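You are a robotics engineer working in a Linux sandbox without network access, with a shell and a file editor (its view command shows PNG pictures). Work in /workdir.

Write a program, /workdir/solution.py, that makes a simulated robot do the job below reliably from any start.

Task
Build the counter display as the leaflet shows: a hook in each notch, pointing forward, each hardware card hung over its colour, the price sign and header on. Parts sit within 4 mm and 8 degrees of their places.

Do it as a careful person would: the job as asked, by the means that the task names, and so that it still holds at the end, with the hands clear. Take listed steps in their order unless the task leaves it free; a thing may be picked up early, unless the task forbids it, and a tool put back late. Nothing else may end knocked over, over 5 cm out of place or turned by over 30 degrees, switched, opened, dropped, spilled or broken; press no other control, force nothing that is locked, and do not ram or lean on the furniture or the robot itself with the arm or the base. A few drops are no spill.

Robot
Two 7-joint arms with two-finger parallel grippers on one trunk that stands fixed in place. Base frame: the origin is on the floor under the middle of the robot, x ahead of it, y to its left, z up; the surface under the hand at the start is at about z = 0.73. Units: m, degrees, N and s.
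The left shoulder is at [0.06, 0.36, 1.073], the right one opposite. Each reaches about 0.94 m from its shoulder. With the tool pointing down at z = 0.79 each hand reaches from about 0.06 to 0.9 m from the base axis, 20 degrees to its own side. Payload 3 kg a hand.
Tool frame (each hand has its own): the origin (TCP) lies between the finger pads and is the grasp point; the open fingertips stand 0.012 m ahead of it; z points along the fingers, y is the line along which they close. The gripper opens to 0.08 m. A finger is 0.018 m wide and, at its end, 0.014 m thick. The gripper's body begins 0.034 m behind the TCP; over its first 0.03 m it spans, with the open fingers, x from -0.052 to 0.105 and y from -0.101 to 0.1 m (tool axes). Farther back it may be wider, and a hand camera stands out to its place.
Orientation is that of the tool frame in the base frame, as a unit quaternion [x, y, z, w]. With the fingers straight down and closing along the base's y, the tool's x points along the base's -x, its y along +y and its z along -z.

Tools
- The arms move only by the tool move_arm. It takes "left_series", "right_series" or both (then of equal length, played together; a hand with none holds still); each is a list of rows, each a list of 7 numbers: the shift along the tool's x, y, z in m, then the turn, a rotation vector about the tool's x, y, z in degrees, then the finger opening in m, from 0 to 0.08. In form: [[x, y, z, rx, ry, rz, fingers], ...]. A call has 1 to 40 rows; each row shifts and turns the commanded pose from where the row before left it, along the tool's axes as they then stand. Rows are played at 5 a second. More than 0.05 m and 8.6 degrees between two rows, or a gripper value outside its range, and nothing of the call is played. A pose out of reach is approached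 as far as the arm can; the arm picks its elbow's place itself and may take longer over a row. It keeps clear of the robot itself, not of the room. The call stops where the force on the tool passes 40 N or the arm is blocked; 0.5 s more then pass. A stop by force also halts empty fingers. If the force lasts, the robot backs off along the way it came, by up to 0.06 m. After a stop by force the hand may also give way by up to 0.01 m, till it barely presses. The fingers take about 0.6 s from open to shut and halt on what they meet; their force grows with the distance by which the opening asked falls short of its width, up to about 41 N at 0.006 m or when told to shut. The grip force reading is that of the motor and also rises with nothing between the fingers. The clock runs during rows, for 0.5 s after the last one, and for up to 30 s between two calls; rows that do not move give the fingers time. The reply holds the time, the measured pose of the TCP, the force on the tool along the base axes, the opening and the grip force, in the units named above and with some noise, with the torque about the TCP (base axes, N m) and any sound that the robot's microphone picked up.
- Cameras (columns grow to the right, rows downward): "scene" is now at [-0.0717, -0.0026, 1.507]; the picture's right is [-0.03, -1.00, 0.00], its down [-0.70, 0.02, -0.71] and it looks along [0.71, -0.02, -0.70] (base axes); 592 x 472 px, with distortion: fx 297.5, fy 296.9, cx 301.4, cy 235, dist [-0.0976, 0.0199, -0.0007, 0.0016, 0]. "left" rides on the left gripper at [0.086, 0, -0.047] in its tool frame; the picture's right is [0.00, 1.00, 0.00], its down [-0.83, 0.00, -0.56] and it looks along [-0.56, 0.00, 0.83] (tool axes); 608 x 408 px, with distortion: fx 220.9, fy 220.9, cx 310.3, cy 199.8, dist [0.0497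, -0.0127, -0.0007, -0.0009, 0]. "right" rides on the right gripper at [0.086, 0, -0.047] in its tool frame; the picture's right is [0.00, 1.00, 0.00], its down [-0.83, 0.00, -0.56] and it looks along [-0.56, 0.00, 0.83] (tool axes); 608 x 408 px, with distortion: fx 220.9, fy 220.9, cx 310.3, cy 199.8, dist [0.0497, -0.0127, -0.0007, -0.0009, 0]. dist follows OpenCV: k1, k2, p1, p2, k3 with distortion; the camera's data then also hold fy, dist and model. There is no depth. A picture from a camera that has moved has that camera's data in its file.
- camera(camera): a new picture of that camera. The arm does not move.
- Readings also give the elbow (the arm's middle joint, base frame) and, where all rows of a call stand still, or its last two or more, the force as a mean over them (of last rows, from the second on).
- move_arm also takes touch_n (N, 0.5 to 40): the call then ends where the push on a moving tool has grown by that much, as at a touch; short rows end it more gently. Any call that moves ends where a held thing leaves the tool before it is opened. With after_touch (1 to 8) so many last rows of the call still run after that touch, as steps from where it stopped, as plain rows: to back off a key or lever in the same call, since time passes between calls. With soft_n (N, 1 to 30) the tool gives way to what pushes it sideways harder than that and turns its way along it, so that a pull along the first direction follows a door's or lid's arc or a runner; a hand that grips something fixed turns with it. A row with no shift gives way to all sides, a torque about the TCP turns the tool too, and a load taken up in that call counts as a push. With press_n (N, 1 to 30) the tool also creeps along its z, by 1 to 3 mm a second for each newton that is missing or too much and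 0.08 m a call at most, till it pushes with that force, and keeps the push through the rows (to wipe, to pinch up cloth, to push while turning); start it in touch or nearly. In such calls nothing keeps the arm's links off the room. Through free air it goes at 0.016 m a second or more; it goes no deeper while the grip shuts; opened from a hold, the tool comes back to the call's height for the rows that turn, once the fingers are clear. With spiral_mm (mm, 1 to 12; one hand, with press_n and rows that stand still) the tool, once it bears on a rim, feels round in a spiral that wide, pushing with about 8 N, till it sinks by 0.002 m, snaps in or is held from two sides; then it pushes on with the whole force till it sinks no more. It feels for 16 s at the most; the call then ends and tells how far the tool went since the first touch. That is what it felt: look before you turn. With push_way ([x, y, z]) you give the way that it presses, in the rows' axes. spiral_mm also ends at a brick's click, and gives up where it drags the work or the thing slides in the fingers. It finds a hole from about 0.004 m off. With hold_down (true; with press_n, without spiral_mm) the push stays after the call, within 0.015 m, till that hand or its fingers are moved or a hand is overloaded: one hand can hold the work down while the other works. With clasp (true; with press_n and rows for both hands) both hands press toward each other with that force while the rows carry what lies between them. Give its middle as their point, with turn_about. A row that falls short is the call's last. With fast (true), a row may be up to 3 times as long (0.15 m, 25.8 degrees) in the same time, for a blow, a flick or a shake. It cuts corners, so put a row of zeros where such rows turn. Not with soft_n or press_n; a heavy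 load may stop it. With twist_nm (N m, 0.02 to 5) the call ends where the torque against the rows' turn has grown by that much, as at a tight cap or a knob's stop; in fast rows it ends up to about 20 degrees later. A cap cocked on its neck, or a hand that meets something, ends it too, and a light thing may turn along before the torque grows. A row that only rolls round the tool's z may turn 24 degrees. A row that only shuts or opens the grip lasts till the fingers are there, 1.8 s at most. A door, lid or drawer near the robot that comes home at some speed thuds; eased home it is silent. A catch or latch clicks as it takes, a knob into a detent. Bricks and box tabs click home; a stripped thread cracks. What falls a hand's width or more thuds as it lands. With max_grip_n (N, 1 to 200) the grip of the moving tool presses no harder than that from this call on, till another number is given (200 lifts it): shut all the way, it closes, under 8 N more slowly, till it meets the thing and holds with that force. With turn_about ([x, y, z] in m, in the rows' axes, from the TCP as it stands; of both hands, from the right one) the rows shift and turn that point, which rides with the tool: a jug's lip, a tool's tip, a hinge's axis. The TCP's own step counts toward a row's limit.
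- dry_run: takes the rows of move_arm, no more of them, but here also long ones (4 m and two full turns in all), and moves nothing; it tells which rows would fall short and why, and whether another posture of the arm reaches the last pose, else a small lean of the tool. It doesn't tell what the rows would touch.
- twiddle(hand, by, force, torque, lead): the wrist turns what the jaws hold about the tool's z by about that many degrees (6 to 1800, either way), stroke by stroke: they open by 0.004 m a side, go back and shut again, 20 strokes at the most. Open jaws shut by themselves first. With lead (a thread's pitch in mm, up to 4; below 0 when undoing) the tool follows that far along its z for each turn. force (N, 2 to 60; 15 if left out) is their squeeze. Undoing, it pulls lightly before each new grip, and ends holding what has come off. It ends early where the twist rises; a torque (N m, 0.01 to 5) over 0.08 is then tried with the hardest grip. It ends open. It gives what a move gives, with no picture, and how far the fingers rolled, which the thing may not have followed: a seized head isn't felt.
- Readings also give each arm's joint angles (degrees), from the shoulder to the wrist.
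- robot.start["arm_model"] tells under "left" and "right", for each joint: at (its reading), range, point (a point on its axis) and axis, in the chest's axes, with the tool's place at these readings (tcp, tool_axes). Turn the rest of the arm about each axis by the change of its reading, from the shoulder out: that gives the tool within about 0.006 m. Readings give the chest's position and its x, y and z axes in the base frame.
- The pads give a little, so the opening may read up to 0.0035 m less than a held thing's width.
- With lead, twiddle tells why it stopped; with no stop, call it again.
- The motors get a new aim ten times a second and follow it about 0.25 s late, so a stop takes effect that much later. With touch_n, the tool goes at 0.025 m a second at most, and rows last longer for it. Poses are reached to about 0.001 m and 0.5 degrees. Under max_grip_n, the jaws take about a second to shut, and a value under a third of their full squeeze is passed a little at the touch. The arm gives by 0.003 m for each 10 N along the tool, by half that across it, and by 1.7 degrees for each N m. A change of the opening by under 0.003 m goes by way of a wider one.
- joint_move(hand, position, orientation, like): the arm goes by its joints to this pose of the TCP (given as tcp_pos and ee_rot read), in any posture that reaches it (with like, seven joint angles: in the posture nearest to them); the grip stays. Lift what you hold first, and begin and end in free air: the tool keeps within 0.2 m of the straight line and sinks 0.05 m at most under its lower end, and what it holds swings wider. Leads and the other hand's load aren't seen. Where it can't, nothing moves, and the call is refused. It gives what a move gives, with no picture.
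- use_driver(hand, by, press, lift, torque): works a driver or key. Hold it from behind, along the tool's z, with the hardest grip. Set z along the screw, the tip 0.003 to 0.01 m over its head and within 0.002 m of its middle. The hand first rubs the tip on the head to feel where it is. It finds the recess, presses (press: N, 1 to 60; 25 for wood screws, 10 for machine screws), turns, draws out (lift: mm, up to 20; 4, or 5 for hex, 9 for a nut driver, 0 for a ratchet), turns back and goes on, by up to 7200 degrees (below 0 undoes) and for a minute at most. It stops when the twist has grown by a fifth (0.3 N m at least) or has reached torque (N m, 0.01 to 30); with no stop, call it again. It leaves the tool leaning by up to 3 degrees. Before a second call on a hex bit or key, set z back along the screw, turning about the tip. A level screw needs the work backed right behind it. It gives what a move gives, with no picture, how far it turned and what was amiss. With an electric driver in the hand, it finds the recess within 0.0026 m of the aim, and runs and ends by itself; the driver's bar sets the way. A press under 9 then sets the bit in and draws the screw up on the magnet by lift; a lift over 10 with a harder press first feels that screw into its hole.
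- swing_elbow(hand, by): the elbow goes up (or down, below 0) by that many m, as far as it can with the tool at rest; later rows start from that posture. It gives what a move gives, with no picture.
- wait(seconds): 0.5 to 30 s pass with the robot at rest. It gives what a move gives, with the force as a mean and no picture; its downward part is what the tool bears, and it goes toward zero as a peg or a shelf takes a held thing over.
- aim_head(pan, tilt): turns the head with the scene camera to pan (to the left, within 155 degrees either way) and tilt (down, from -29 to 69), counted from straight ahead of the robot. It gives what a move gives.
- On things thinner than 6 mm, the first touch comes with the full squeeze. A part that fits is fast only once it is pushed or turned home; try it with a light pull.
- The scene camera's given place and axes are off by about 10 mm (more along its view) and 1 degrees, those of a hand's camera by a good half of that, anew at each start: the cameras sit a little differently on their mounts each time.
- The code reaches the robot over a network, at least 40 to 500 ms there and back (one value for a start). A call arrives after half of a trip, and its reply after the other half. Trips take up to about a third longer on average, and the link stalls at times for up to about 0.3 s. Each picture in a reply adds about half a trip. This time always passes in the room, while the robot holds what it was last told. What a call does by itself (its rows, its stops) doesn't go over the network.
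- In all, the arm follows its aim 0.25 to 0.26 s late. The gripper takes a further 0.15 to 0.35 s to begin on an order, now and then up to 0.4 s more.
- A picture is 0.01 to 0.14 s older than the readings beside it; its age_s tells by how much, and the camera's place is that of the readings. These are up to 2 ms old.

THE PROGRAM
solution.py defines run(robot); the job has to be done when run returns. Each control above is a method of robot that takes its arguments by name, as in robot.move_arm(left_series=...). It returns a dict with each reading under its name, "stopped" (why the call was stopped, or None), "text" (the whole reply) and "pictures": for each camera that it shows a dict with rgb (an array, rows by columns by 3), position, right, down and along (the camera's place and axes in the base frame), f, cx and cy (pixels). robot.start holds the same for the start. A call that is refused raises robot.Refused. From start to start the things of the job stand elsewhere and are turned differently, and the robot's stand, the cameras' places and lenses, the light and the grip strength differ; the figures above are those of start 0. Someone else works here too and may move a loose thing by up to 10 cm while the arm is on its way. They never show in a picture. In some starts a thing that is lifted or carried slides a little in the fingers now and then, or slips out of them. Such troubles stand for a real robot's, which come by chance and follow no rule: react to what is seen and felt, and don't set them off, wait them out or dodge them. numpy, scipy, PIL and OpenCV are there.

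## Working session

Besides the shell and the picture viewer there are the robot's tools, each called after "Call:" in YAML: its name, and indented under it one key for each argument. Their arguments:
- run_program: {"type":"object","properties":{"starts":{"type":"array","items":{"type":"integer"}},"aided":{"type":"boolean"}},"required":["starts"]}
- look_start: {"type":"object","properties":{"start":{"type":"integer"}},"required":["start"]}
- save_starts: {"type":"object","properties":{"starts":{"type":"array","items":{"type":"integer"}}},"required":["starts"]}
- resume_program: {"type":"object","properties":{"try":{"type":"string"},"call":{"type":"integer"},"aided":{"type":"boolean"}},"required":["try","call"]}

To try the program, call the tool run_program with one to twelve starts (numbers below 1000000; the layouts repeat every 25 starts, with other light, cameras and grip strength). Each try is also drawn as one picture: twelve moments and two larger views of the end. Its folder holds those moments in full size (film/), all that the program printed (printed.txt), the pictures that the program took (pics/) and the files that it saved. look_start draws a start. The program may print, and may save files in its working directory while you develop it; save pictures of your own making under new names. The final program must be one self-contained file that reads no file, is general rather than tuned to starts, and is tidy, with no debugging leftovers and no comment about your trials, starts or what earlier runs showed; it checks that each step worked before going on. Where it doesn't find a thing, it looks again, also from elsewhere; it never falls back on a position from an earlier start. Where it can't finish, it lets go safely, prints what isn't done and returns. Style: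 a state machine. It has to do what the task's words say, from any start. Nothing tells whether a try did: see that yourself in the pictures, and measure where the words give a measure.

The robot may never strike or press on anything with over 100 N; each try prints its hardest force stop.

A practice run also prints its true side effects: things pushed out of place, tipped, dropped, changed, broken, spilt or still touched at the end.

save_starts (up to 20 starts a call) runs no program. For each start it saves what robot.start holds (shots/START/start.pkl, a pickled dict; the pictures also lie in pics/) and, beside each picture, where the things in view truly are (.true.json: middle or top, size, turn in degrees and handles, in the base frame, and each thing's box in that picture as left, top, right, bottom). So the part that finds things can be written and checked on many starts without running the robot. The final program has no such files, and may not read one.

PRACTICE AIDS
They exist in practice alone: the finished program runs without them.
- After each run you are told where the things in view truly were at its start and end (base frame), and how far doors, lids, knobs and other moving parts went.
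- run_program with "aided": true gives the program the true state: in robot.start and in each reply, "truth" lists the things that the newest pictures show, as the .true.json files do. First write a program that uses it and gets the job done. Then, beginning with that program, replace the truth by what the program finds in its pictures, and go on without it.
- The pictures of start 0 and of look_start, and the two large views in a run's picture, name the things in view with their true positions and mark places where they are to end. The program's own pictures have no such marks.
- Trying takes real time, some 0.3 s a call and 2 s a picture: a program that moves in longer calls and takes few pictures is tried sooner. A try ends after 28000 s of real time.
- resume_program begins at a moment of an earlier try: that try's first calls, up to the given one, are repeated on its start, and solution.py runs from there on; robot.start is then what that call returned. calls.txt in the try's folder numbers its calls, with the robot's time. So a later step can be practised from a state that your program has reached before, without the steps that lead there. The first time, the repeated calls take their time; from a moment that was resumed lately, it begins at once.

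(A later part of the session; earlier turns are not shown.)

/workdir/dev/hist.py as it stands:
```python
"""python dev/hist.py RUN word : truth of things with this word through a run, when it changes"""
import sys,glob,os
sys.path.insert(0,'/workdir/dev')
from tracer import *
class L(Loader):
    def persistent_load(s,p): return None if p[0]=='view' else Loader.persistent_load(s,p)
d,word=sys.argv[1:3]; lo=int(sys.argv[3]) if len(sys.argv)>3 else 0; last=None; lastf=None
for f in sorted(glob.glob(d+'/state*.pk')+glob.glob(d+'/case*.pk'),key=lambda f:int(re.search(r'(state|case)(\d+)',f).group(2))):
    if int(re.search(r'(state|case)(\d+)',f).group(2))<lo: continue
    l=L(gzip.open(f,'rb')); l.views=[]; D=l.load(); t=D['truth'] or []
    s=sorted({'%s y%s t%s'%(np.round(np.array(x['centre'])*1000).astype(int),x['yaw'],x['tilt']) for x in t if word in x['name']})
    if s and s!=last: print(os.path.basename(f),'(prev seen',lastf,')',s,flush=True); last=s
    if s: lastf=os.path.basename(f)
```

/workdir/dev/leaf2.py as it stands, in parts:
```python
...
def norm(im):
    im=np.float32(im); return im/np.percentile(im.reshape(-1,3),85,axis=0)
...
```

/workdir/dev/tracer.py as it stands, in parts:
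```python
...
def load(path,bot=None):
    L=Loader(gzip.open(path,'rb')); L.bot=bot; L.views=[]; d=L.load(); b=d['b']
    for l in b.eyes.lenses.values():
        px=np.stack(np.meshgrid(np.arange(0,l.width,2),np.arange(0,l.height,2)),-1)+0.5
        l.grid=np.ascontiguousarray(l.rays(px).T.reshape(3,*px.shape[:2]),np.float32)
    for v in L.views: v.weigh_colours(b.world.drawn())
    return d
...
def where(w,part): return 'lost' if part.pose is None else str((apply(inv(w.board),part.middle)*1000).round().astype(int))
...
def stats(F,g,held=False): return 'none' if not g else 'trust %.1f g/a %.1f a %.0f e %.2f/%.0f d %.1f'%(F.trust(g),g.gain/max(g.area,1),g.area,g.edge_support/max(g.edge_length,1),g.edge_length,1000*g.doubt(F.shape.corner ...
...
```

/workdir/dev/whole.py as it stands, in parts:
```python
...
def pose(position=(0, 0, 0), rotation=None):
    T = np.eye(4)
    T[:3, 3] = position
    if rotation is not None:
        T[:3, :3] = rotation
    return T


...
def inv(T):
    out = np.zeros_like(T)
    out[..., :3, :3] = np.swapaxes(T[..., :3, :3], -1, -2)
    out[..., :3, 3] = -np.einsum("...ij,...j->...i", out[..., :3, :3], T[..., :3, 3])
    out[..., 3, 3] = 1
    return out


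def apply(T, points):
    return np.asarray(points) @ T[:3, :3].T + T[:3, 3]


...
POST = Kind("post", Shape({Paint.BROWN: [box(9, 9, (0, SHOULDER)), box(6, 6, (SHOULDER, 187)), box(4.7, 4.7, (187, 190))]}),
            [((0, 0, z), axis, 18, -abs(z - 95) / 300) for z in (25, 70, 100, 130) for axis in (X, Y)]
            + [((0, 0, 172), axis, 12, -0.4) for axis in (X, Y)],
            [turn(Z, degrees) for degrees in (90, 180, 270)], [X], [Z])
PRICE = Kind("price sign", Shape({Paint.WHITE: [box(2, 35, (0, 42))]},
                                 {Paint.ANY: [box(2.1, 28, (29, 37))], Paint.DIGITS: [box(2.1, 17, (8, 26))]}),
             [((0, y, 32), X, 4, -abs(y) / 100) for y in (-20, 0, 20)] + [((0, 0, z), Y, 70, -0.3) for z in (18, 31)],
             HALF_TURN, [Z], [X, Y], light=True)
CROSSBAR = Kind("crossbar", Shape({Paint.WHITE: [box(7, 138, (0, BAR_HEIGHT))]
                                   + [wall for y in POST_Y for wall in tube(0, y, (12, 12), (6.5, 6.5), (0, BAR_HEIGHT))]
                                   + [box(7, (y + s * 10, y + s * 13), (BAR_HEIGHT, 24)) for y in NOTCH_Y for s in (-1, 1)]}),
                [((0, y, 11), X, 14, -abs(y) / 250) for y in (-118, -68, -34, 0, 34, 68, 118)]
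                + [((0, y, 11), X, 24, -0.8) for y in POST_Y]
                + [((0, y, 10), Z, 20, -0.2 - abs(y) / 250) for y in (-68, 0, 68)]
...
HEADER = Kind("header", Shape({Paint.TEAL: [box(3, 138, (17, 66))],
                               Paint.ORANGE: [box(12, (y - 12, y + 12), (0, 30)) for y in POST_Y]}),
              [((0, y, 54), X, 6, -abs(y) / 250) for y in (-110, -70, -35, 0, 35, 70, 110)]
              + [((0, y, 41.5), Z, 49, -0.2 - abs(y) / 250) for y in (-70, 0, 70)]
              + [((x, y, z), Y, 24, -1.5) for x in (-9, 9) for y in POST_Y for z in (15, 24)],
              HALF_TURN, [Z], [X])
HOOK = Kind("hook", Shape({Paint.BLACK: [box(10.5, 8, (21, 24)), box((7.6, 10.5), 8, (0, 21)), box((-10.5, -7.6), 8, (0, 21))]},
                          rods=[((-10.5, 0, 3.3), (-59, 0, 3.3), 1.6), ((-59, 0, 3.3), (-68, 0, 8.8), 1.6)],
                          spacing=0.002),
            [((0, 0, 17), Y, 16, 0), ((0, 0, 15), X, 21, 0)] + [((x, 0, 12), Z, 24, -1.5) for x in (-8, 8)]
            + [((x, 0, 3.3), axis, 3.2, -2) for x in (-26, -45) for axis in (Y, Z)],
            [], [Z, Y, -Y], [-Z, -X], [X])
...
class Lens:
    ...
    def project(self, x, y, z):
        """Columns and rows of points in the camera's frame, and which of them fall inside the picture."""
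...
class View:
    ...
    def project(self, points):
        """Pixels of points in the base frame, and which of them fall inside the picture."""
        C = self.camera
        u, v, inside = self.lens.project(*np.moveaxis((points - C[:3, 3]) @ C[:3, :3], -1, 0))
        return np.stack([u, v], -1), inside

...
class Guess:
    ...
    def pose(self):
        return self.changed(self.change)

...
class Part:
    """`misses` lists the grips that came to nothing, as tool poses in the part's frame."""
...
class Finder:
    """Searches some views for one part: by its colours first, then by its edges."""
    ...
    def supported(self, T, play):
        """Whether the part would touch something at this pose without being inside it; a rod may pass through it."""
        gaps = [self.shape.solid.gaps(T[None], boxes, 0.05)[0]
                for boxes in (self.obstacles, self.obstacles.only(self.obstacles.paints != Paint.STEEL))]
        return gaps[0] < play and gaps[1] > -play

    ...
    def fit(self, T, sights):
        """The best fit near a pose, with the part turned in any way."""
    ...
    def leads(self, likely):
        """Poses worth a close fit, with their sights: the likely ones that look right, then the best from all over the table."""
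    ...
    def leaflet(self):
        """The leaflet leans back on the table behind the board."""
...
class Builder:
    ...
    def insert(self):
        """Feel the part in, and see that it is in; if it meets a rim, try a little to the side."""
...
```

```bash
cd /workdir && cat src/f_world.py; sed -n 1,206p src/d_kit.py
```

```text
# ---------------------------------------------------------------- what is known of the table

class Trouble(Exception):
    """A step did not go as planned."""


class Part:
    """`misses` lists the grips that came to nothing, as tool poses in the part's frame."""

    def __init__(self, kind, colour=None):
        self.kind, self.colour = kind, colour
        self.shape = card_shape(colour) if colour else kind.shape
        self.name = f"{colour.name.lower()} {kind.name}" if colour else kind.name
        self.pose = self.last_seen = None
        self.misses, self.missing = [], False

    @property
    def solid(self):
        return self.shape.solid.carried(self.pose)

    @property
    def middle(self):
        return apply(self.pose, self.shape.middle)

    def marks(self, T=None):
        """Some points strewn over the part, where it is or else at T."""
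        return apply(self.pose if T is None else T, self.shape.skin[:30])

    def travel(self, T):
        """The longest way that any of these points would go if the part were moved to T."""
        return np.linalg.norm(self.marks(T) - self.marks(), axis=1).max()

    def like(self, T):
        """Of the poses in which the part looks as it does now, the one nearest to T."""
        return min((self.pose @ twin for twin in self.kind.twins), key=lambda same: gap(same, T)[1])

    def nearest(self, T):
        """Of the poses in which the part would look as at T, the one nearest to its own."""
        return min((T @ twin for twin in self.kind.twins), key=lambda same: gap(same, self.pose)[1])

    def miss(self, T):
        """How far the part's middle is from where it would be at T, and by how much it is turned."""
        middle = pose(self.shape.middle)
        return gap(self.like(T) @ middle, T @ middle)


class Place:
    """Where a part is to end (mm, in the board's frame), and the places whose parts carry it.

    way: the offsets by which a part leaves the place; at the last but one it is just free
    play: how far it may be off along each axis at that point and still go in; 0 along the way itself
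    force: the push (N) that it may take to get a part in
    drop: how far over the place it is let go, where the fingers have no room lower down or nothing may be pressed
    part, found: the part that is in it, and the pose in which that was found to sit
    """

    def __init__(self, name, kind, home, way, play, force, supports=(), drop=0, colour=None):
        self.name, self.kind, self.colour, self.supports = name, kind, colour, supports
        self.force, self.drop = force, drop / 1000
        self.home, self.way, self.play = pose(np.array(home) / 1000), np.array(way) / 1000, np.array(play) / 1000
        self.part, self.found, self.setbacks, self.tries = None, None, 0, 0

    def takes(self, part):
        return part.kind is self.kind and part.colour is self.colour

    def carried(self):
        return all(support.part for support in self.supports)

    def fill(self, part):
        self.part = part
        for place in (self, *self.supports):
            place.found = place.part.pose


def leaflet_places():
    """The places in the leaflet's order."""
    def upward(depth):
        return [(0, 0, depth + 6), (0, 0, depth + 27)]

    bar_z = PLINTH_TOP + SHOULDER
    hook_z, header_z = bar_z - 1, bar_z + BAR_HEIGHT
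    posts = [Place(f"{side} post", POST, (SOCKET_X, y, PLINTH_TOP), upward(36), (2, 2, 0), 12)
             for side, y in zip(("right", "left"), POST_Y)]
    price = Place("price sign", PRICE, (SLOT_X, 0, PLINTH_TOP), upward(9), (0.8, 1.5, 0), 7)
    bar = Place("crossbar", CROSSBAR, (SOCKET_X, 0, bar_z), upward(40), (1.6, 1.6, 0), 8, posts)
    hooks = {y: Place(f"hook over {colour.name.lower()}", HOOK, (SOCKET_X, y, hook_z), upward(23), (0.6, 2, 0), 4, [bar], 6)
             for colour, y in reversed(PATCHES.items())}
    over_the_tip = [(0, 0, 3.7), (-21, 0, 3.7), (-31, 0, 8.7), (-40, 0, 9.2), (-59, 0, 9.2)]
    cards = [Place(f"{colour.name.lower()} card", CARD, (CARD_X, y, hook_z - HOLE_Z - 0.4), over_the_tip, (0, 3, 3), 3,
                   [hooks[y]], 1.5, colour) for colour, y in PATCHES.items()]
    header = Place("header", HEADER, (SOCKET_X, 0, header_z), upward(20), (1.6, 1.6, 0), 8, posts)
    return [*posts, price, bar, *hooks.values(), *cards, header]


class World:
    """The board's pose, the leaflet, the parts and their places; a pose is None while it is not known.

    `plinth` is the board's pose again, as the hand that works at the display has last measured it."""

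    def __init__(self):
        self.board = self.plinth = None
        self.leaflet = Part(Kind("leaflet", LEAFLET, [], [], [], []))
        self.parts = ([Part(kind) for kind in (CROSSBAR, HEADER, POST, POST, PRICE)]
                      + [Part(CARD, colour) for colour in PATCHES] + [Part(HOOK) for _ in NOTCH_Y])
        self.places = leaflet_places()

    def known(self, *without):
        return [part for part in (self.leaflet, *self.parts) if part.pose is not None and part not in without]

    def lost(self):
        """The parts that are still to be sought."""
        return [part for part in self.parts if part.pose is None and not part.missing]

    def place_of(self, part):
        return next((place for place in self.places if place.part is part), None)

    def loose(self, *without):
        return [part for part in self.known(self.leaflet, *without) if not self.place_of(part)]

    def vacate(self, part):
        for place in self.places:
            if place.part is part:
                place.part = None

    def lose(self, part):
        self.vacate(part)
        part.pose, part.last_seen = None, part.last_seen if part.pose is None else part.pose

    def bears(self, part):
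        """Whether the part carries another one that is in its place, and so must be in its own."""
        return any(place.part and support.part is part for place in self.places for support in place.supports)

    def hanger(self, part):
        """The card's place on whose hook the part hangs, well or badly, if there is one."""
        return next((place for place in self.places if part.kind is place.kind is CARD and place.carried()
                     and part.miss(self.seat(place))[0] < 0.035), None)

    def take_stock(self):
        """Note which parts have left their places, and which have come to sit in one."""
        for place in self.places:
            if place.part and not (place.carried() and within(place.part.miss(place.found), *np.multiply(TOLERANCE, 1.5))):
                place.part = None
            for part in self.loose():
                if (not place.part and place.carried() and place.takes(part)
                        and within(part.miss(self.rest(place)), *np.multiply(TOLERANCE, 0.9))):
                    place.fill(part)

    def seat(self, place):
        """The pose in which a part fits the place, as its supports really stand."""
        home = self.plinth @ place.home
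        if not place.supports or not place.carried():
            return home
        if len(place.supports) == 1:
            support = place.supports[0]
            return support.part.like(self.board @ support.home) @ inv(support.home) @ place.home
        right, left = (apply(support.part.pose, POST.shape.high * Z) for support in place.supports)
        return frame((*(right + left)[:2] / 2, home[2, 3]), Z, np.cross(left - right, Z))

    def off_seat(self, place, offset):
        """The pose of a part at this offset from its seat; a card stays plumb, however its hook may droop."""
        T, hole = self.seat(place) @ pose(offset), HOLE_Z / 1000 * Z
        return moved(frame(apply(T, hole), Z, T[:3, 0]), -hole) if place.kind is CARD else T

    def rest(self, place):
        """The pose in which a part stays when it is let go in its seat; the header tips forward with the laden crossbar."""
        return self.off_seat(place, 0 * Z) @ turn(Y, -2 * (place.kind is HEADER))

    def ground(self):
        return (TABLE + BOARD.solid).carried(self.board)

    def sunk(self, shape, poses):
        """How deep the shape reaches into the board or the table at each pose."""
        on_board = np.float32(inv(self.board) @ poses)
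        x, y, z = (on_board[:, :3, :3] @ np.float32(shape.corners.T) + on_board[:, :3, 3:]).transpose(1, 0, 2)
        inside = np.minimum(BOARD.high[0] - np.abs(x), BOARD.high[1] - np.abs(y))
        return np.maximum(np.where(inside > 0, np.minimum(inside, -z), -1), BOARD.low[2] - z).max(1)

    def things(self, *without):
        """All that stands on the board and the table."""
        return sum((part.solid for part in self.known(*without)), (HOLDERS + PLINTH.solid).carried(self.board))

    def obstacles(self, *without):
        """What the arms must keep clear of; before the first survey, all the room in which things may stand."""
        if self.board is None:
            return UNSEEN_TABLE
        if self.leaflet.pose is None:
            return self.ground() + UNSEEN_THINGS.carried(self.board)
        return self.ground() + self.things(*without)

    def peril(self, points):
        """How far beyond easy reach a part might bounce if it fell from each of the points."""
        points = apply(inv(self.board), points)
        return np.maximum(EASY_REACH.distance(points) + 0.4 * points[:, 2], 0)

    def hiding_room(self):
        """The room that a lost part may take up."""
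        return UNSEEN_PART.carried(self.board) if any(part.last_seen is not None for part in self.lost()) else Boxes()

    def shown(self, *without):
        """The leaflet and the parts, as a camera sees them."""
        return sum((part.shape.shown.carried(part.pose) for part in self.known(*without)), Boxes())

    def drawn(self, *without):
        """All that is known, as a camera sees it."""
        if self.board is None:
            return Boxes()
        return (TABLE + BOARD.shown + HOLDERS + PLINTH.shown).carried(self.board) + self.shown(*without)


# ---------------------------------------------------------------- the hand and the kit (sizes in mm)

FINGER_SPARE, PAD_GIVE, GRAZE = 0.004, 0.0037, 3e-4
STANDOFF = 0.06
PAD = np.array([(x, 0, z) for x in np.linspace(-8, 8, 13) for z in np.linspace(-5, 11, 13)]) / 1000
HAND_BODY = boxes_of(box(19, 101, (-50, -35)), box(24, 103, (-105, -46)), box((-53, -20), 20, (-80, -36)),
                     box((76, 114), 17, (-84, -42)), box((20, 95), 10, (-108, -70)), box(44, 100, (-150, -104)),
                     paint=Paint.ROBOT)


def finger_boxes(opening):
    steps = (((0, 14.6), (-6, 12.5)), ((5, 20), (-14, -1)), ((9, 26), (-26, -11)), ((10, 27), (-42, -20)))
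    return boxes_of(*[box(9 + (z[1] < -5), side * (500 * opening + np.array(y)), z) for side in (-1, 1) for y, z in steps],
                    paint=Paint.ROBOT)


def hand_boxes(opening, sweep=0.0, margin=0.0):
    """Fingers, palm and wrist in the tool frame, drawn back by `sweep`; `margin` pads all but the fingers."""
    hand = finger_boxes(opening) + HAND_BODY.grown(margin)
    return Boxes(moved(hand.poses, -Z * sweep / 2), hand.halves + Z * sweep / 2, hand.paints)


class Grips:
    """Ways to hold a part, one row for each.

    poses, widths: the tool in the part's frame and the width held, with the fingers shut
    takes, spans: the same for the open fingers, before the part has turned into line with them
    points: where the part is pinched; merits: how well
    firm: whether it is held well enough to be fitted in its place
    margins: the room that is asked for round the body of the hand
    """

    def __init__(self, **columns):
        vars(self).update(columns)

    def __len__(self):
        return len(self.widths)

    def __add__(self, other):
        return Grips(**{name: np.concatenate([column, vars(other)[name]]) for name, column in vars(self).items()})

    def only(self, which):
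        return Grips(**{name: column[which] for name, column in vars(self).items()})

    def but(self, **columns):
        return Grips(**{**vars(self), **columns})

    def taking(self):
        return self.but(poses=self.takes, widths=self.spans)

    def turned(self, axes, degrees):
        """The turns about these axes through the points at which the part is pinched."""
        about = np.radians(degrees) * np.broadcast_to(axes, self.points.shape)
        return twist(np.c_[self.points, about]) @ twist(np.c_[-self.points, 0 * about])

    def gaps(self, T, obstacles, most, sweep=STANDOFF):
        """Room that the open hand has on its way to or from each grip on a part at T."""
        room = np.zeros(len(self))
        for width, margin in set(zip(self.widths, self.margins)):
            these = (self.widths == width) & (self.margins == margin)
            hand = hand_boxes(min(width + 2 * FINGER_SPARE, 0.08), sweep, margin)
            room[these] = hand.gaps(T @ self.poses[these], obstacles, most)
        return room


class Kind:
    """A kind of part.

    holds: (point, closing axis, width, merit) of the places where the fingers may take it
    twins: the motions that leave it looking the same
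    stable, shaky: those of its axes that may point up; it is set aside only with a stable one up
    rockers: the axes about which it may be set down a little tipped, as it rocks back by itself
    light: whether the slightest pinch holds it firmly enough
    """

    def __init__(self, name, shape, holds, twins, stable, shaky, rockers=(), light=False):
        self.name, self.shape, self.holds, self.light = name, shape, holds, light
        self.twins = [np.eye(4)] + twins
        self.rests = np.array([self.resting(up) for up in (*stable, *shaky)])
        ups = sorted({tuple(np.round(twin[:3, :3] @ up)) for up in stable for twin in self.twins})
        self.stable = [self.resting(np.array(up)) for up in ups]
        self.tipped = [(self.resting(np.array(up)), self.resting(np.array(up), turn(axis, degrees)))
                       for up in ups for axis in rockers for degrees in (-18, 18)]

    def resting(self, up, tip=np.eye(4)):
        """Its pose on a level surface, with its middle over the origin."""
        T = inv(pose(self.shape.middle) @ tip @ frame(0, up, np.eye(3)[np.abs(up).argmin()]))
        return moved(T, -Z * apply(T, self.shape.corners)[:, 2].min())

    def pinch(self, poses, width):
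        """For each tool pose in the part's frame: how well the pads hold it, whether at all, and whether firmly."""
        touched = np.einsum("nij,pj->npi", poses[:, :3, :3], PAD + Y * (width / 2 - 0.001)) + poses[:, None, :3, 3]
        touched = (self.shape.solid.distance(touched.reshape(-1, 3)) < 0).reshape(len(poses), -1)
        count = touched.sum(1)
        centre = touched @ PAD / np.maximum(count, 1)[:, None]
        spread = np.sqrt(np.maximum(touched @ (PAD ** 2).sum(1) / np.maximum(count, 1) - (centre ** 2).sum(1), 0))
        bite = np.where(touched, 0.012 - PAD[:, 2], 0).max(1)
        return (spread / 0.006 + np.minimum(bite, 0.012) / 0.012, count >= 3,
                (count >= 4) & (spread > 0.002) & (bite > 0.003))

    def grips(self):
        found = []
        for point, axis, width, merit in self.holds:
            point, width = np.array(point) / 1000, width / 1000
            facing = frame(point, np.roll(axis, 1), np.roll(axis, 2))
            poses = np.array([facing @ turn(Y, degrees) @ shift(z=depth) for degrees in range(0, 360, 15)
                              for depth in np.arange(-20.8, 2, 1.2) / 1000])
            merits, held, firm = self.pinch(poses, width)
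            free = held & (hand_boxes(width + 0.001, 0, 0.004).gaps(poses, self.shape.solid, 0.001) > GRAZE)
            found += [(poses[k] @ turn(Z, roll), width, merit + merits[k], point, firm[k] and merit > -1 or self.light)
                      for k in np.flatnonzero(free) for roll in (0, 180)]
        poses, widths, merits, points, firm = map(np.array, zip(*found))
        grips = Grips(poses=poses, widths=widths, takes=poses, spans=widths, merits=merits, points=points, firm=firm,
                      margins=np.full(len(poses), 0.004))
        return grips.only(grips.gaps(np.eye(4), self.shape.solid, 0.001) > GRAZE)


def polygon(corners):
    return list(zip(corners, np.roll(corners, 1, 0)))


def card_shape(colour):
    turns = np.radians(np.arange(0, 360, 30))
    lines = []
    for x in (-1.15, 1.15):
        lines += polygon(np.c_[np.full(len(turns), x), 5.3 * np.cos(turns), HOLE_Z + 5.3 * np.sin(turns)])
        lines += [((x, -23, z), (x, 23, z)) for z in (14, 23)]
    return Shape({colour: [box(1, 23, 46)]},
                 {Paint.TEAL: [box(1.1, 23, (14, 23))],
                  Paint.ANY: [box(1.1, 4.5, (HOLE_Z - 4.5, HOLE_Z + 4.5)), box(1.1, 11, (-30, 6))]},
                 lines, clear=[box(7, 15.5, (-34.2, 10.2))])


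HALF_TURN = [turn(Z, 180)]
POST_Y = (-150, 150)
NOTCH_Y = (-102, -34, 34, 102)
PATCHES = {Paint.RED: 102, Paint.YELLOW: 34, Paint.BLUE: -34, Paint.GREEN: -102}
PATCH_X, PLINTH_TOP, SOCKET_X, SLOT_X = 55, 16, 85, 23
SHOULDER, BAR_HEIGHT, HOLE_Z, CARD_X = 150, 20, 32, 48

POST = Kind("post", Shape({Paint.BROWN: [box(9, 9, (0, SHOULDER)), box(6, 6, (SHOULDER, 187)), box(4.7, 4.7, (187, 190))]}),
            [((0, 0, z), axis, 18, -abs(z - 95) / 300) for z in (25, 70, 100, 130) for axis in (X, Y)]
            + [((0, 0, 172), axis, 12, -0.4) for axis in (X, Y)],
            [turn(Z, degrees) for degrees in (90, 180, 270)], [X], [Z])

PRICE = Kind("price sign", Shape({Paint.WHITE: [box(2, 35, (0, 42))]},
                                 {Paint.ANY: [box(2.1, 28, (29, 37))], Paint.DIGITS: [box(2.1, 17, (8, 26))]}),
             [((0, y, 32), X, 4, -abs(y) / 100) for y in (-20, 0, 20)] + [((0, 0, z), Y, 70, -0.3) for z in (18, 31)],
             HALF_TURN, [Z], [X, Y], light=True)

CROSSBAR = Kind("crossbar", Shape({Paint.WHITE: [box(7, 138, (0, BAR_HEIGHT))]
                                   + [wall for y in POST_Y for wall in tube(0, y, (12, 12), (6.5, 6.5), (0, BAR_HEIGHT))]
                                   + [box(7, (y + s * 10, y + s * 13), (BAR_HEIGHT, 24)) for y in NOTCH_Y for s in (-1, 1)]}),
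                [((0, y, 11), X, 14, -abs(y) / 250) for y in (-118, -68, -34, 0, 34, 68, 118)]
                + [((0, y, 11), X, 24, -0.8) for y in POST_Y]
                + [((0, y, 10), Z, 20, -0.2 - abs(y) / 250) for y in (-68, 0, 68)]
                + [((x, y, z), Y, 24, -2) for x in (-14, 14) for y in POST_Y for z in (5, 15)],
                HALF_TURN, [Z, X], [-Z])

HEADER = Kind("header", Shape({Paint.TEAL: [box(3, 138, (17, 66))],
                               Paint.ORANGE: [box(12, (y - 12, y + 12), (0, 30)) for y in POST_Y]}),
              [((0, y, 54), X, 6, -abs(y) / 250) for y in (-110, -70, -35, 0, 35, 70, 110)]
              + [((0, y, 41.5), Z, 49, -0.2 - abs(y) / 250) for y in (-70, 0, 70)]
              + [((x, y, z), Y, 24, -1.5) for x in (-9, 9) for y in POST_Y for z in (15, 24)],
              HALF_TURN, [Z], [X])

HOOK = Kind("hook", Shape({Paint.BLACK: [box(10.5, 8, (21, 24)), box((7.6, 10.5), 8, (0, 21)), box((-10.5, -7.6), 8, (0, 21))]},
                          rods=[((-10.5, 0, 3.3), (-59, 0, 3.3), 1.6), ((-59, 0, 3.3), (-68, 0, 8.8), 1.6)],
                          spacing=0.002),
            [((0, 0, 17), Y, 16, 0), ((0, 0, 15), X, 21, 0)] + [((x, 0, 12), Z, 24, -1.5) for x in (-8, 8)]
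            + [((x, 0, 3.3), axis, 3.2, -2) for x in (-26, -45) for axis in (Y, Z)],
            [], [Z, Y, -Y], [-Z, -X], [X])

CARD = Kind("card", card_shape(Paint.ANY),
            [((0, 0, z), Y, 46, 0) for z in (-34, -14, 6)] + [((0, 0, 32), Y, 46, -1)] + [((x, 0, -12), Y, 31, 0) for x in (-4, 4)]
            + [((x, y, -12), Z, 44.4, -0.1) for x in (-4, 4) for y in (-8, 8)],
            HALF_TURN, [X], [Z, -Z, Y], [Y, Z])

PLINTH = Shape({Paint.TEAL: [box((7.5, 116.5), 169.5, (0, PLINTH_TOP))],
                Paint.ORANGE: [wall for y in POST_Y for wall in tube(SOCKET_X, y, (14.3, 14.3), (11.3, 11.3), (PLINTH_TOP, 52))]
                + tube(SLOT_X, 0, (6.6, 40), (2.8, 36.5), (PLINTH_TOP, 24.6))},
               {colour: [box((PATCH_X - 11, PATCH_X + 11), (y - 21, y + 21), (PLINTH_TOP, PLINTH_TOP + 1))]
                for colour, y in PATCHES.items()},
               [line for y in PATCHES.values() for line in polygon([(PATCH_X + 11 * a, y + 21 * b, PLINTH_TOP + 1.01)
                                                                    for a, b in ((-1, -1), (1, -1), (1, 1), (-1, 1))])],
               spacing=0.004)

BOARD = Shape({Paint.BOARD: [box(170, 440, (-10, 0))]}, {Paint.WHITE: [box((-165, -150), (320, 431), (0, 0.1))]}, spacing=0.01)
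HOLDERS = boxes_of(*[wall for y in (240, 320) for wall in tube(100, y, (17.7, 17.7), (11, 11), (0, 22.4))],
                   *[box((x - 5.5, x + 5.5), (y - 29, y + 29), (0, 10.5)) for x in (-12, 84) for y in (-255, -345)],
                   *tube(-100, -300, (6, 41), (3, 37), (0, 10.3)),
                   *[box((-85, -35), (y - 5, y + 5), (0, 8)) for y in (-68, 68)], paint=Paint.BROWN)
IN_HOLDERS = {POST: [shift(0.1, 0.24), shift(0.1, 0.32)], PRICE: [shift(-0.1, -0.3)], CROSSBAR: [shift(-0.06, 0, 0.008)]}
TABLE = boxes_of(box((-210, 550), 600, (-60, -10)), paint=Paint.TABLE)
STAND = [box((3, 45), 210, (25, 220)), box((45, 100), 210, (55, 140))]
LEAFLET = Shape({Paint.WHITE: [box((0, 3), 210, (0, 297))]}, {Paint.WHITE: STAND}, clear=STAND, spacing=0.01)
LEAFLET_LEAN = 30
TABLE_HEIGHT, TOLERANCE = 0.73, (0.004, 8)
ROBOT_STAND = boxes_of(box((-300, 190), 600, (0, 790)))
EASY_REACH = boxes_of(box((-210, 130), 520, 2000))
UNSEEN_TABLE = boxes_of(box((450, 1400), 900, (0, 950)), box((900, 1400), 900, (0, 1010)))
UNSEEN_PART = boxes_of(box((-210, 280), 600, (0, 80)))
UNSEEN_THINGS = boxes_of(box((-110, 190), 400, (0, 195)), box(200, 470, (0, 80)), box((230, 450), 430, (0, 270)))
```

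```bash
cd /workdir && cat > dev/fp.py <<'E'
import sys,glob; sys.path.insert(0,'/workdir/dev')
from tracer import *
for run in sys.argv[1:]:
    f=sorted(glob.glob(run+'/state*_choose.pk'))[0]
    d=load(f); b=d['b']; w=b.world
    for kind in (PRICE,CROSSBAR,HEADER,POST,HOOK):
        if kind is PRICE and any(p.kind is PRICE and p.pose is None for p in w.parts): continue
        p=Part(kind); F=Finder(w,p,b.eyes.views); out=[]
        for T,s in F.leads([]):
            g=F.fit(T,s); p.pose=g.pose
            if g.area>200 and F.supported(g.pose,0.006): out.append((g.edge_support/max(g.edge_length,1),stats(F,g)+' '+where(w,p)))
        print(run[-3:],kind.name,[o[1] for o in sorted(out)[::-1][:2]],flush=True)
E
(timeout 560 python dev/fp.py runs/024_start{125,126,130,132} > /tmp/fp1.txt 2>&1 &) ; timeout 560 python dev/fp.py runs/024_start{133,134,144,145} > /tmp/fp2.txt 2>&1; sleep 5; cat /tmp/fp1.txt /tmp/fp2.txt
```

```text
125 price sign ['trust 1.8 g/a 1.5 a 3602 e 0.71/588 d 1.7 [255 269  12]', 'trust 1.9 g/a 2.1 a 3195 e 0.68/542 d 1.9 [251 266  10]']
125 crossbar ['trust -0.9 g/a 1.1 a 5642 e 0.22/880 d 1.1 [259 137  13]']
125 header []
125 post []
125 hook ['trust 0.2 g/a 1.6 a 1125 e 0.41/552 d 1.4 [-177  161   33]']
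126 price sign ['trust 1.7 g/a 1.9 a 571 e 0.79/206 d 5.4 [292 266   6]', 'trust 1.4 g/a 1.6 a 517 e 0.76/180 d 3.9 [245 261   2]']
126 crossbar []
126 header []
126 post []
126 hook []
130 price sign []
130 crossbar []
130 header []
130 post []
130 hook []
132 price sign []
132 crossbar []
133 price sign []
133 crossbar []
133 header []
133 post ['trust -0.3 g/a 1.5 a 10130 e 0.32/1706 d 1.0 [-94 -22  11]']
133 hook ['trust -0.3 g/a 2.0 a 2908 e 0.32/911 d 1.6 [ 158 -234   11]']
134 price sign []
134 crossbar []
134 header []
134 post []
134 hook []
144 crossbar []
144 header []
144 post []
144 hook []
145 price sign []
145 crossbar []
145 header []
145 post []
145 hook []
```

```bash
cd /workdir && python dev/hist.py runs/024_start125 hook 300 | cut -c1-230 | tail -30; ls runs/024_start125/state*.pk | tail -12
```

```text
state0471_carry.pk (prev seen state0469_lift.pk ) ['[ 621 -131  803] y-150.0 t0', '[730 118 752] y-94.0 t180', '[836 397 752] y108.0 t0', '[886 303 752] y-176.0 t0']
state0474_watch.pk (prev seen case0471_hand_hook.pk ) ['[ 780 -132  967] y-90.0 t5', '[730 118 752] y-94.0 t180', '[836 397 752] y108.0 t0', '[886 303 752] y-176.0 t0']
state0477_align.pk (prev seen case0474_hand_hook.pk ) ['[ 780 -133  967] y-90.0 t5', '[730 118 752] y-94.0 t180', '[836 397 752] y108.0 t0', '[886 303 752] y-176.0 t0']
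case0483_hand_hook.pk (prev seen case0477_hand_hook.pk ) ['[ 781 -133  947] y-90.0 t4', '[730 118 752] y-94.0 t180', '[836 397 752] y108.0 t0', '[886 303 752] y-176.0 t0']
state0489_release.pk (prev seen state0486_insert.pk ) ['[ 781 -133  922] y-90.0 t4', '[730 118 752] y-94.0 t180', '[836 397 752] y108.0 t0', '[886 303 752] y-176.0 t0']
state0493_approach.pk (prev seen state0491_verify.pk ) ['[ 781 -133  917] y-90.0 t1', '[730 118 752] y-94.0 t180', '[836 397 752] y108.0 t0', '[886 303 752] y-176.0 t0']
state0508_route.pk (prev seen state0506_lift.pk ) ['[ 781 -133  917] y-90.0 t1', '[730 118 752] y-94.0 t180', '[836 397 801] y108.0 t0', '[886 303 752] y-176.0 t0']
state0512_set_down.pk (prev seen case0508_hand_hook.pk ) ['[ 781 -133  917] y-90.0 t1', '[650 221 792] y-150.0 t0', '[730 118 752] y-94.0 t180', '[886 303 752] y-176.0 t0']
state0517_approach.pk (prev seen state0516_verify.pk ) ['[ 781 -133  917] y-90.0 t1', '[651 220 752] y-150.0 t0', '[730 118 752] y-94.0 t180', '[886 303 752] y-176.0 t0']
state0531_carry.pk (prev seen state0529_lift.pk ) ['[ 781 -133  917] y-90.0 t1', '[651 220 802] y-149.0 t0', '[730 118 752] y-94.0 t180', '[886 303 752] y-176.0 t0']
case0539_hand_hook.pk (prev seen case0531_hand_hook.pk ) ['[ 781 -133  917] y-90.0 t1', '[730 118 752] y-94.0 t180', '[781 -66 967] y-91.0 t0', '[886 303 752] y-176.0 t0']
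state0542_watch.pk (prev seen case0539_hand_hook.pk ) ['[ 781 -133  917] y-90.0 t1', '[730 118 752] y-94.0 t180', '[781 -66 968] y-90.0 t0', '[886 303 752] y-176.0 t0']
state0545_align.pk (prev seen case0542_hand_hook.pk ) ['[ 781 -133  917] y-90.0 t1', '[730 118 752] y-94.0 t180', '[781 -65 968] y-90.0 t0', '[886 303 752] y-176.0 t0']
case0551_hand_hook.pk (prev seen case0545_hand_hook.pk ) ['[ 781 -133  917] y-90.0 t1', '[730 118 752] y-94.0 t180', '[781 -65 946] y-90.0 t0', '[886 303 752] y-176.0 t0']
state0555_release.pk (prev seen state0552_insert.pk ) ['[ 780 -133  917] y-90.0 t1', '[730 118 752] y-94.0 t180', '[780 -65 922] y-90.0 t0', '[780 -65 923] y-90.0 t0', '[886 303 752] y-176.0 t0']
state0559_choose.pk (prev seen state0557_verify.pk ) ['[ 781 -133  917] y-90.0 t1', '[730 118 752] y-94.0 t180', '[781 -65 917] y-90.0 t2', '[886 303 752] y-176.0 t0']
state0574_route.pk (prev seen state0572_lift.pk ) ['[ 781 -133  917] y-90.0 t1', '[730 118 752] y-94.0 t180', '[781 -65 917] y-90.0 t2', '[887 303 802] y-177.0 t0']
state0578_set_down.pk (prev seen case0574_hand_hook.pk ) ['[ 781 -133  917] y-90.0 t1', '[710 246 792] y-90.0 t0', '[730 118 752] y-94.0 t180', '[781 -65 917] y-90.0 t2']
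state0583_approach.pk (prev seen state0582_verify.pk ) ['[ 781 -133  917] y-90.0 t1', '[710 245 752] y-90.0 t0', '[730 118 752] y-94.0 t180', '[781 -65 917] y-90.0 t2']
state0596_carry.pk (prev seen state0594_lift.pk ) ['[ 781 -133  917] y-90.0 t1', '[710 246 802] y-90.0 t0', '[730 118 752] y-94.0 t180', '[781 -65 917] y-90.0 t2']
case0600_hand_hook.pk (prev seen case0596_hand_hook.pk ) ['[ 781 -133  917] y-90.0 t1', '[730 118 752] y-94.0 t180', '[781 -65 917] y-90.0 t2', '[782   3 968] y-90.0 t0']
state0603_carry.pk (prev seen case0600_hand_hook.pk ) ['[ 781 -133  917] y-90.0 t1', '[730 118 752] y-94.0 t180', '[781   3 968] y-90.0 t0', '[781 -65 917] y-90.0 t2', '[782   4 968] y-90.0 t0']
state0608_set_down.pk (prev seen case0603_hand_hook.pk ) ['[ 781 -133  917] y-90.0 t1', '[680 196 789] y-60.0 t4', '[730 118 752] y-94.0 t180', '[781 -65 917] y-90.0 t2']
state0613_approach.pk (prev seen state0612_verify.pk ) ['[ 781 -133  917] y-90.0 t1', '[679 195 752] y-61.0 t0', '[730 118 752] y-94.0 t180', '[781 -65 917] y-90.0 t2']
state0625_route.pk (prev seen state0623_lift.pk ) ['[ 781 -133  917] y-90.0 t1', '[679 196 801] y-61.0 t0', '[730 118 752] y-94.0 t180', '[781 -65 917] y-90.0 t2']
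state0629_watch.pk (prev seen case0625_hand_hook.pk ) ['[ 781 -133  917] y-90.0 t1', '[730 118 752] y-94.0 t180', '[781 -65 917] y-90.0 t2', '[782   3 967] y-90.0 t1']
state0632_align.pk (prev seen case0629_hand_hook.pk ) ['[ 781 -133  917] y-90.0 t1', '[730 118 752] y-94.0 t180', '[781 -65 917] y-90.0 t2', '[782   3 968] y-90.0 t0', '[782   4 968] y-90.0 t0']
case0638_hand_hook.pk (prev seen case0632_hand_hook.pk ) ['[ 781 -133  917] y-90.0 t1', '[730 118 752] y-94.0 t180', '[781   3 946] y-90.0 t1', '[781 -65 917] y-90.0 t2']
state0644_release.pk (prev seen state0641_insert.pk ) ['[ 781 -133  917] y-90.0 t1', '[730 118 752] y-94.0 t180', '[781   4 922] y-90.0 t1', '[781 -65 917] y-90.0 t2', '[782   4 922] y-90.0 t1']
state0648_survey.pk (prev seen state0646_verify.pk ) ['[ 781 -133  917] y-90.0 t1', '[730 118 752] y-94.0 t180', '[781   4 917] y-90.0 t1', '[781 -65 917] y-90.0 t2']
runs/024_start125/state0632_align.pk
runs/024_start125/state0641_insert.pk
runs/024_start125/state0644_release.pk
runs/024_start125/state0646_verify.pk
runs/024_start125/state0648_choose.pk
runs/024_start125/state0648_survey.pk
runs/024_start125/state0682_choose.pk
runs/024_start125/state0682_survey.pk
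runs/024_start125/state0713_choose.pk
runs/024_start125/state0713_inspect.pk
runs/024_start125/state0721_choose.pk
runs/024_start125/state0721_finish.pk
```

```bash
cd /workdir && cat > dev/show.py <<'E'
import sys,glob; sys.path.insert(0,'/workdir/dev')
from tracer import *
d=load(sys.argv[1]); b=d['b']; w=b.world; P=apply(w.board,np.array(eval(sys.argv[2]))/1000); tiles=[]
print('leaflet',(apply(inv(w.board),w.leaflet.pose[:3,3])*1000))
for v in sorted(b.eyes.views,key=lambda v:np.linalg.norm(v.eye-P)):
    px,ok=v.project(P)
    if ok and len(tiles)<8:
        im=cv2.copyMakeBorder(v.rgb,70,70,70,70,0)[int(px[1]):int(px[1])+140,int(px[0]):int(px[0])+140]
        im=cv2.resize(im,None,fx=3,fy=3,interpolation=cv2.INTER_CUBIC); cv2.circle(im,(210,210),3,(255,0,0),-1); cv2.putText(im,str(v.tag),(5,15),0,0.5,(255,255,0)); tiles.append(im)
while len(tiles)%4: tiles.append(tiles[0]*0)
cv2.imwrite('v/a.png',np.vstack([np.hstack(tiles[i:i+4]) for i in range(0,len(tiles),4)])[...,::-1])
E
python dev/show.py $(ls runs/024_start125/state*_choose.pk | head -1) "(255,269,12)"
```

```text
leaflet [226.9  62.4  -2.9]
```

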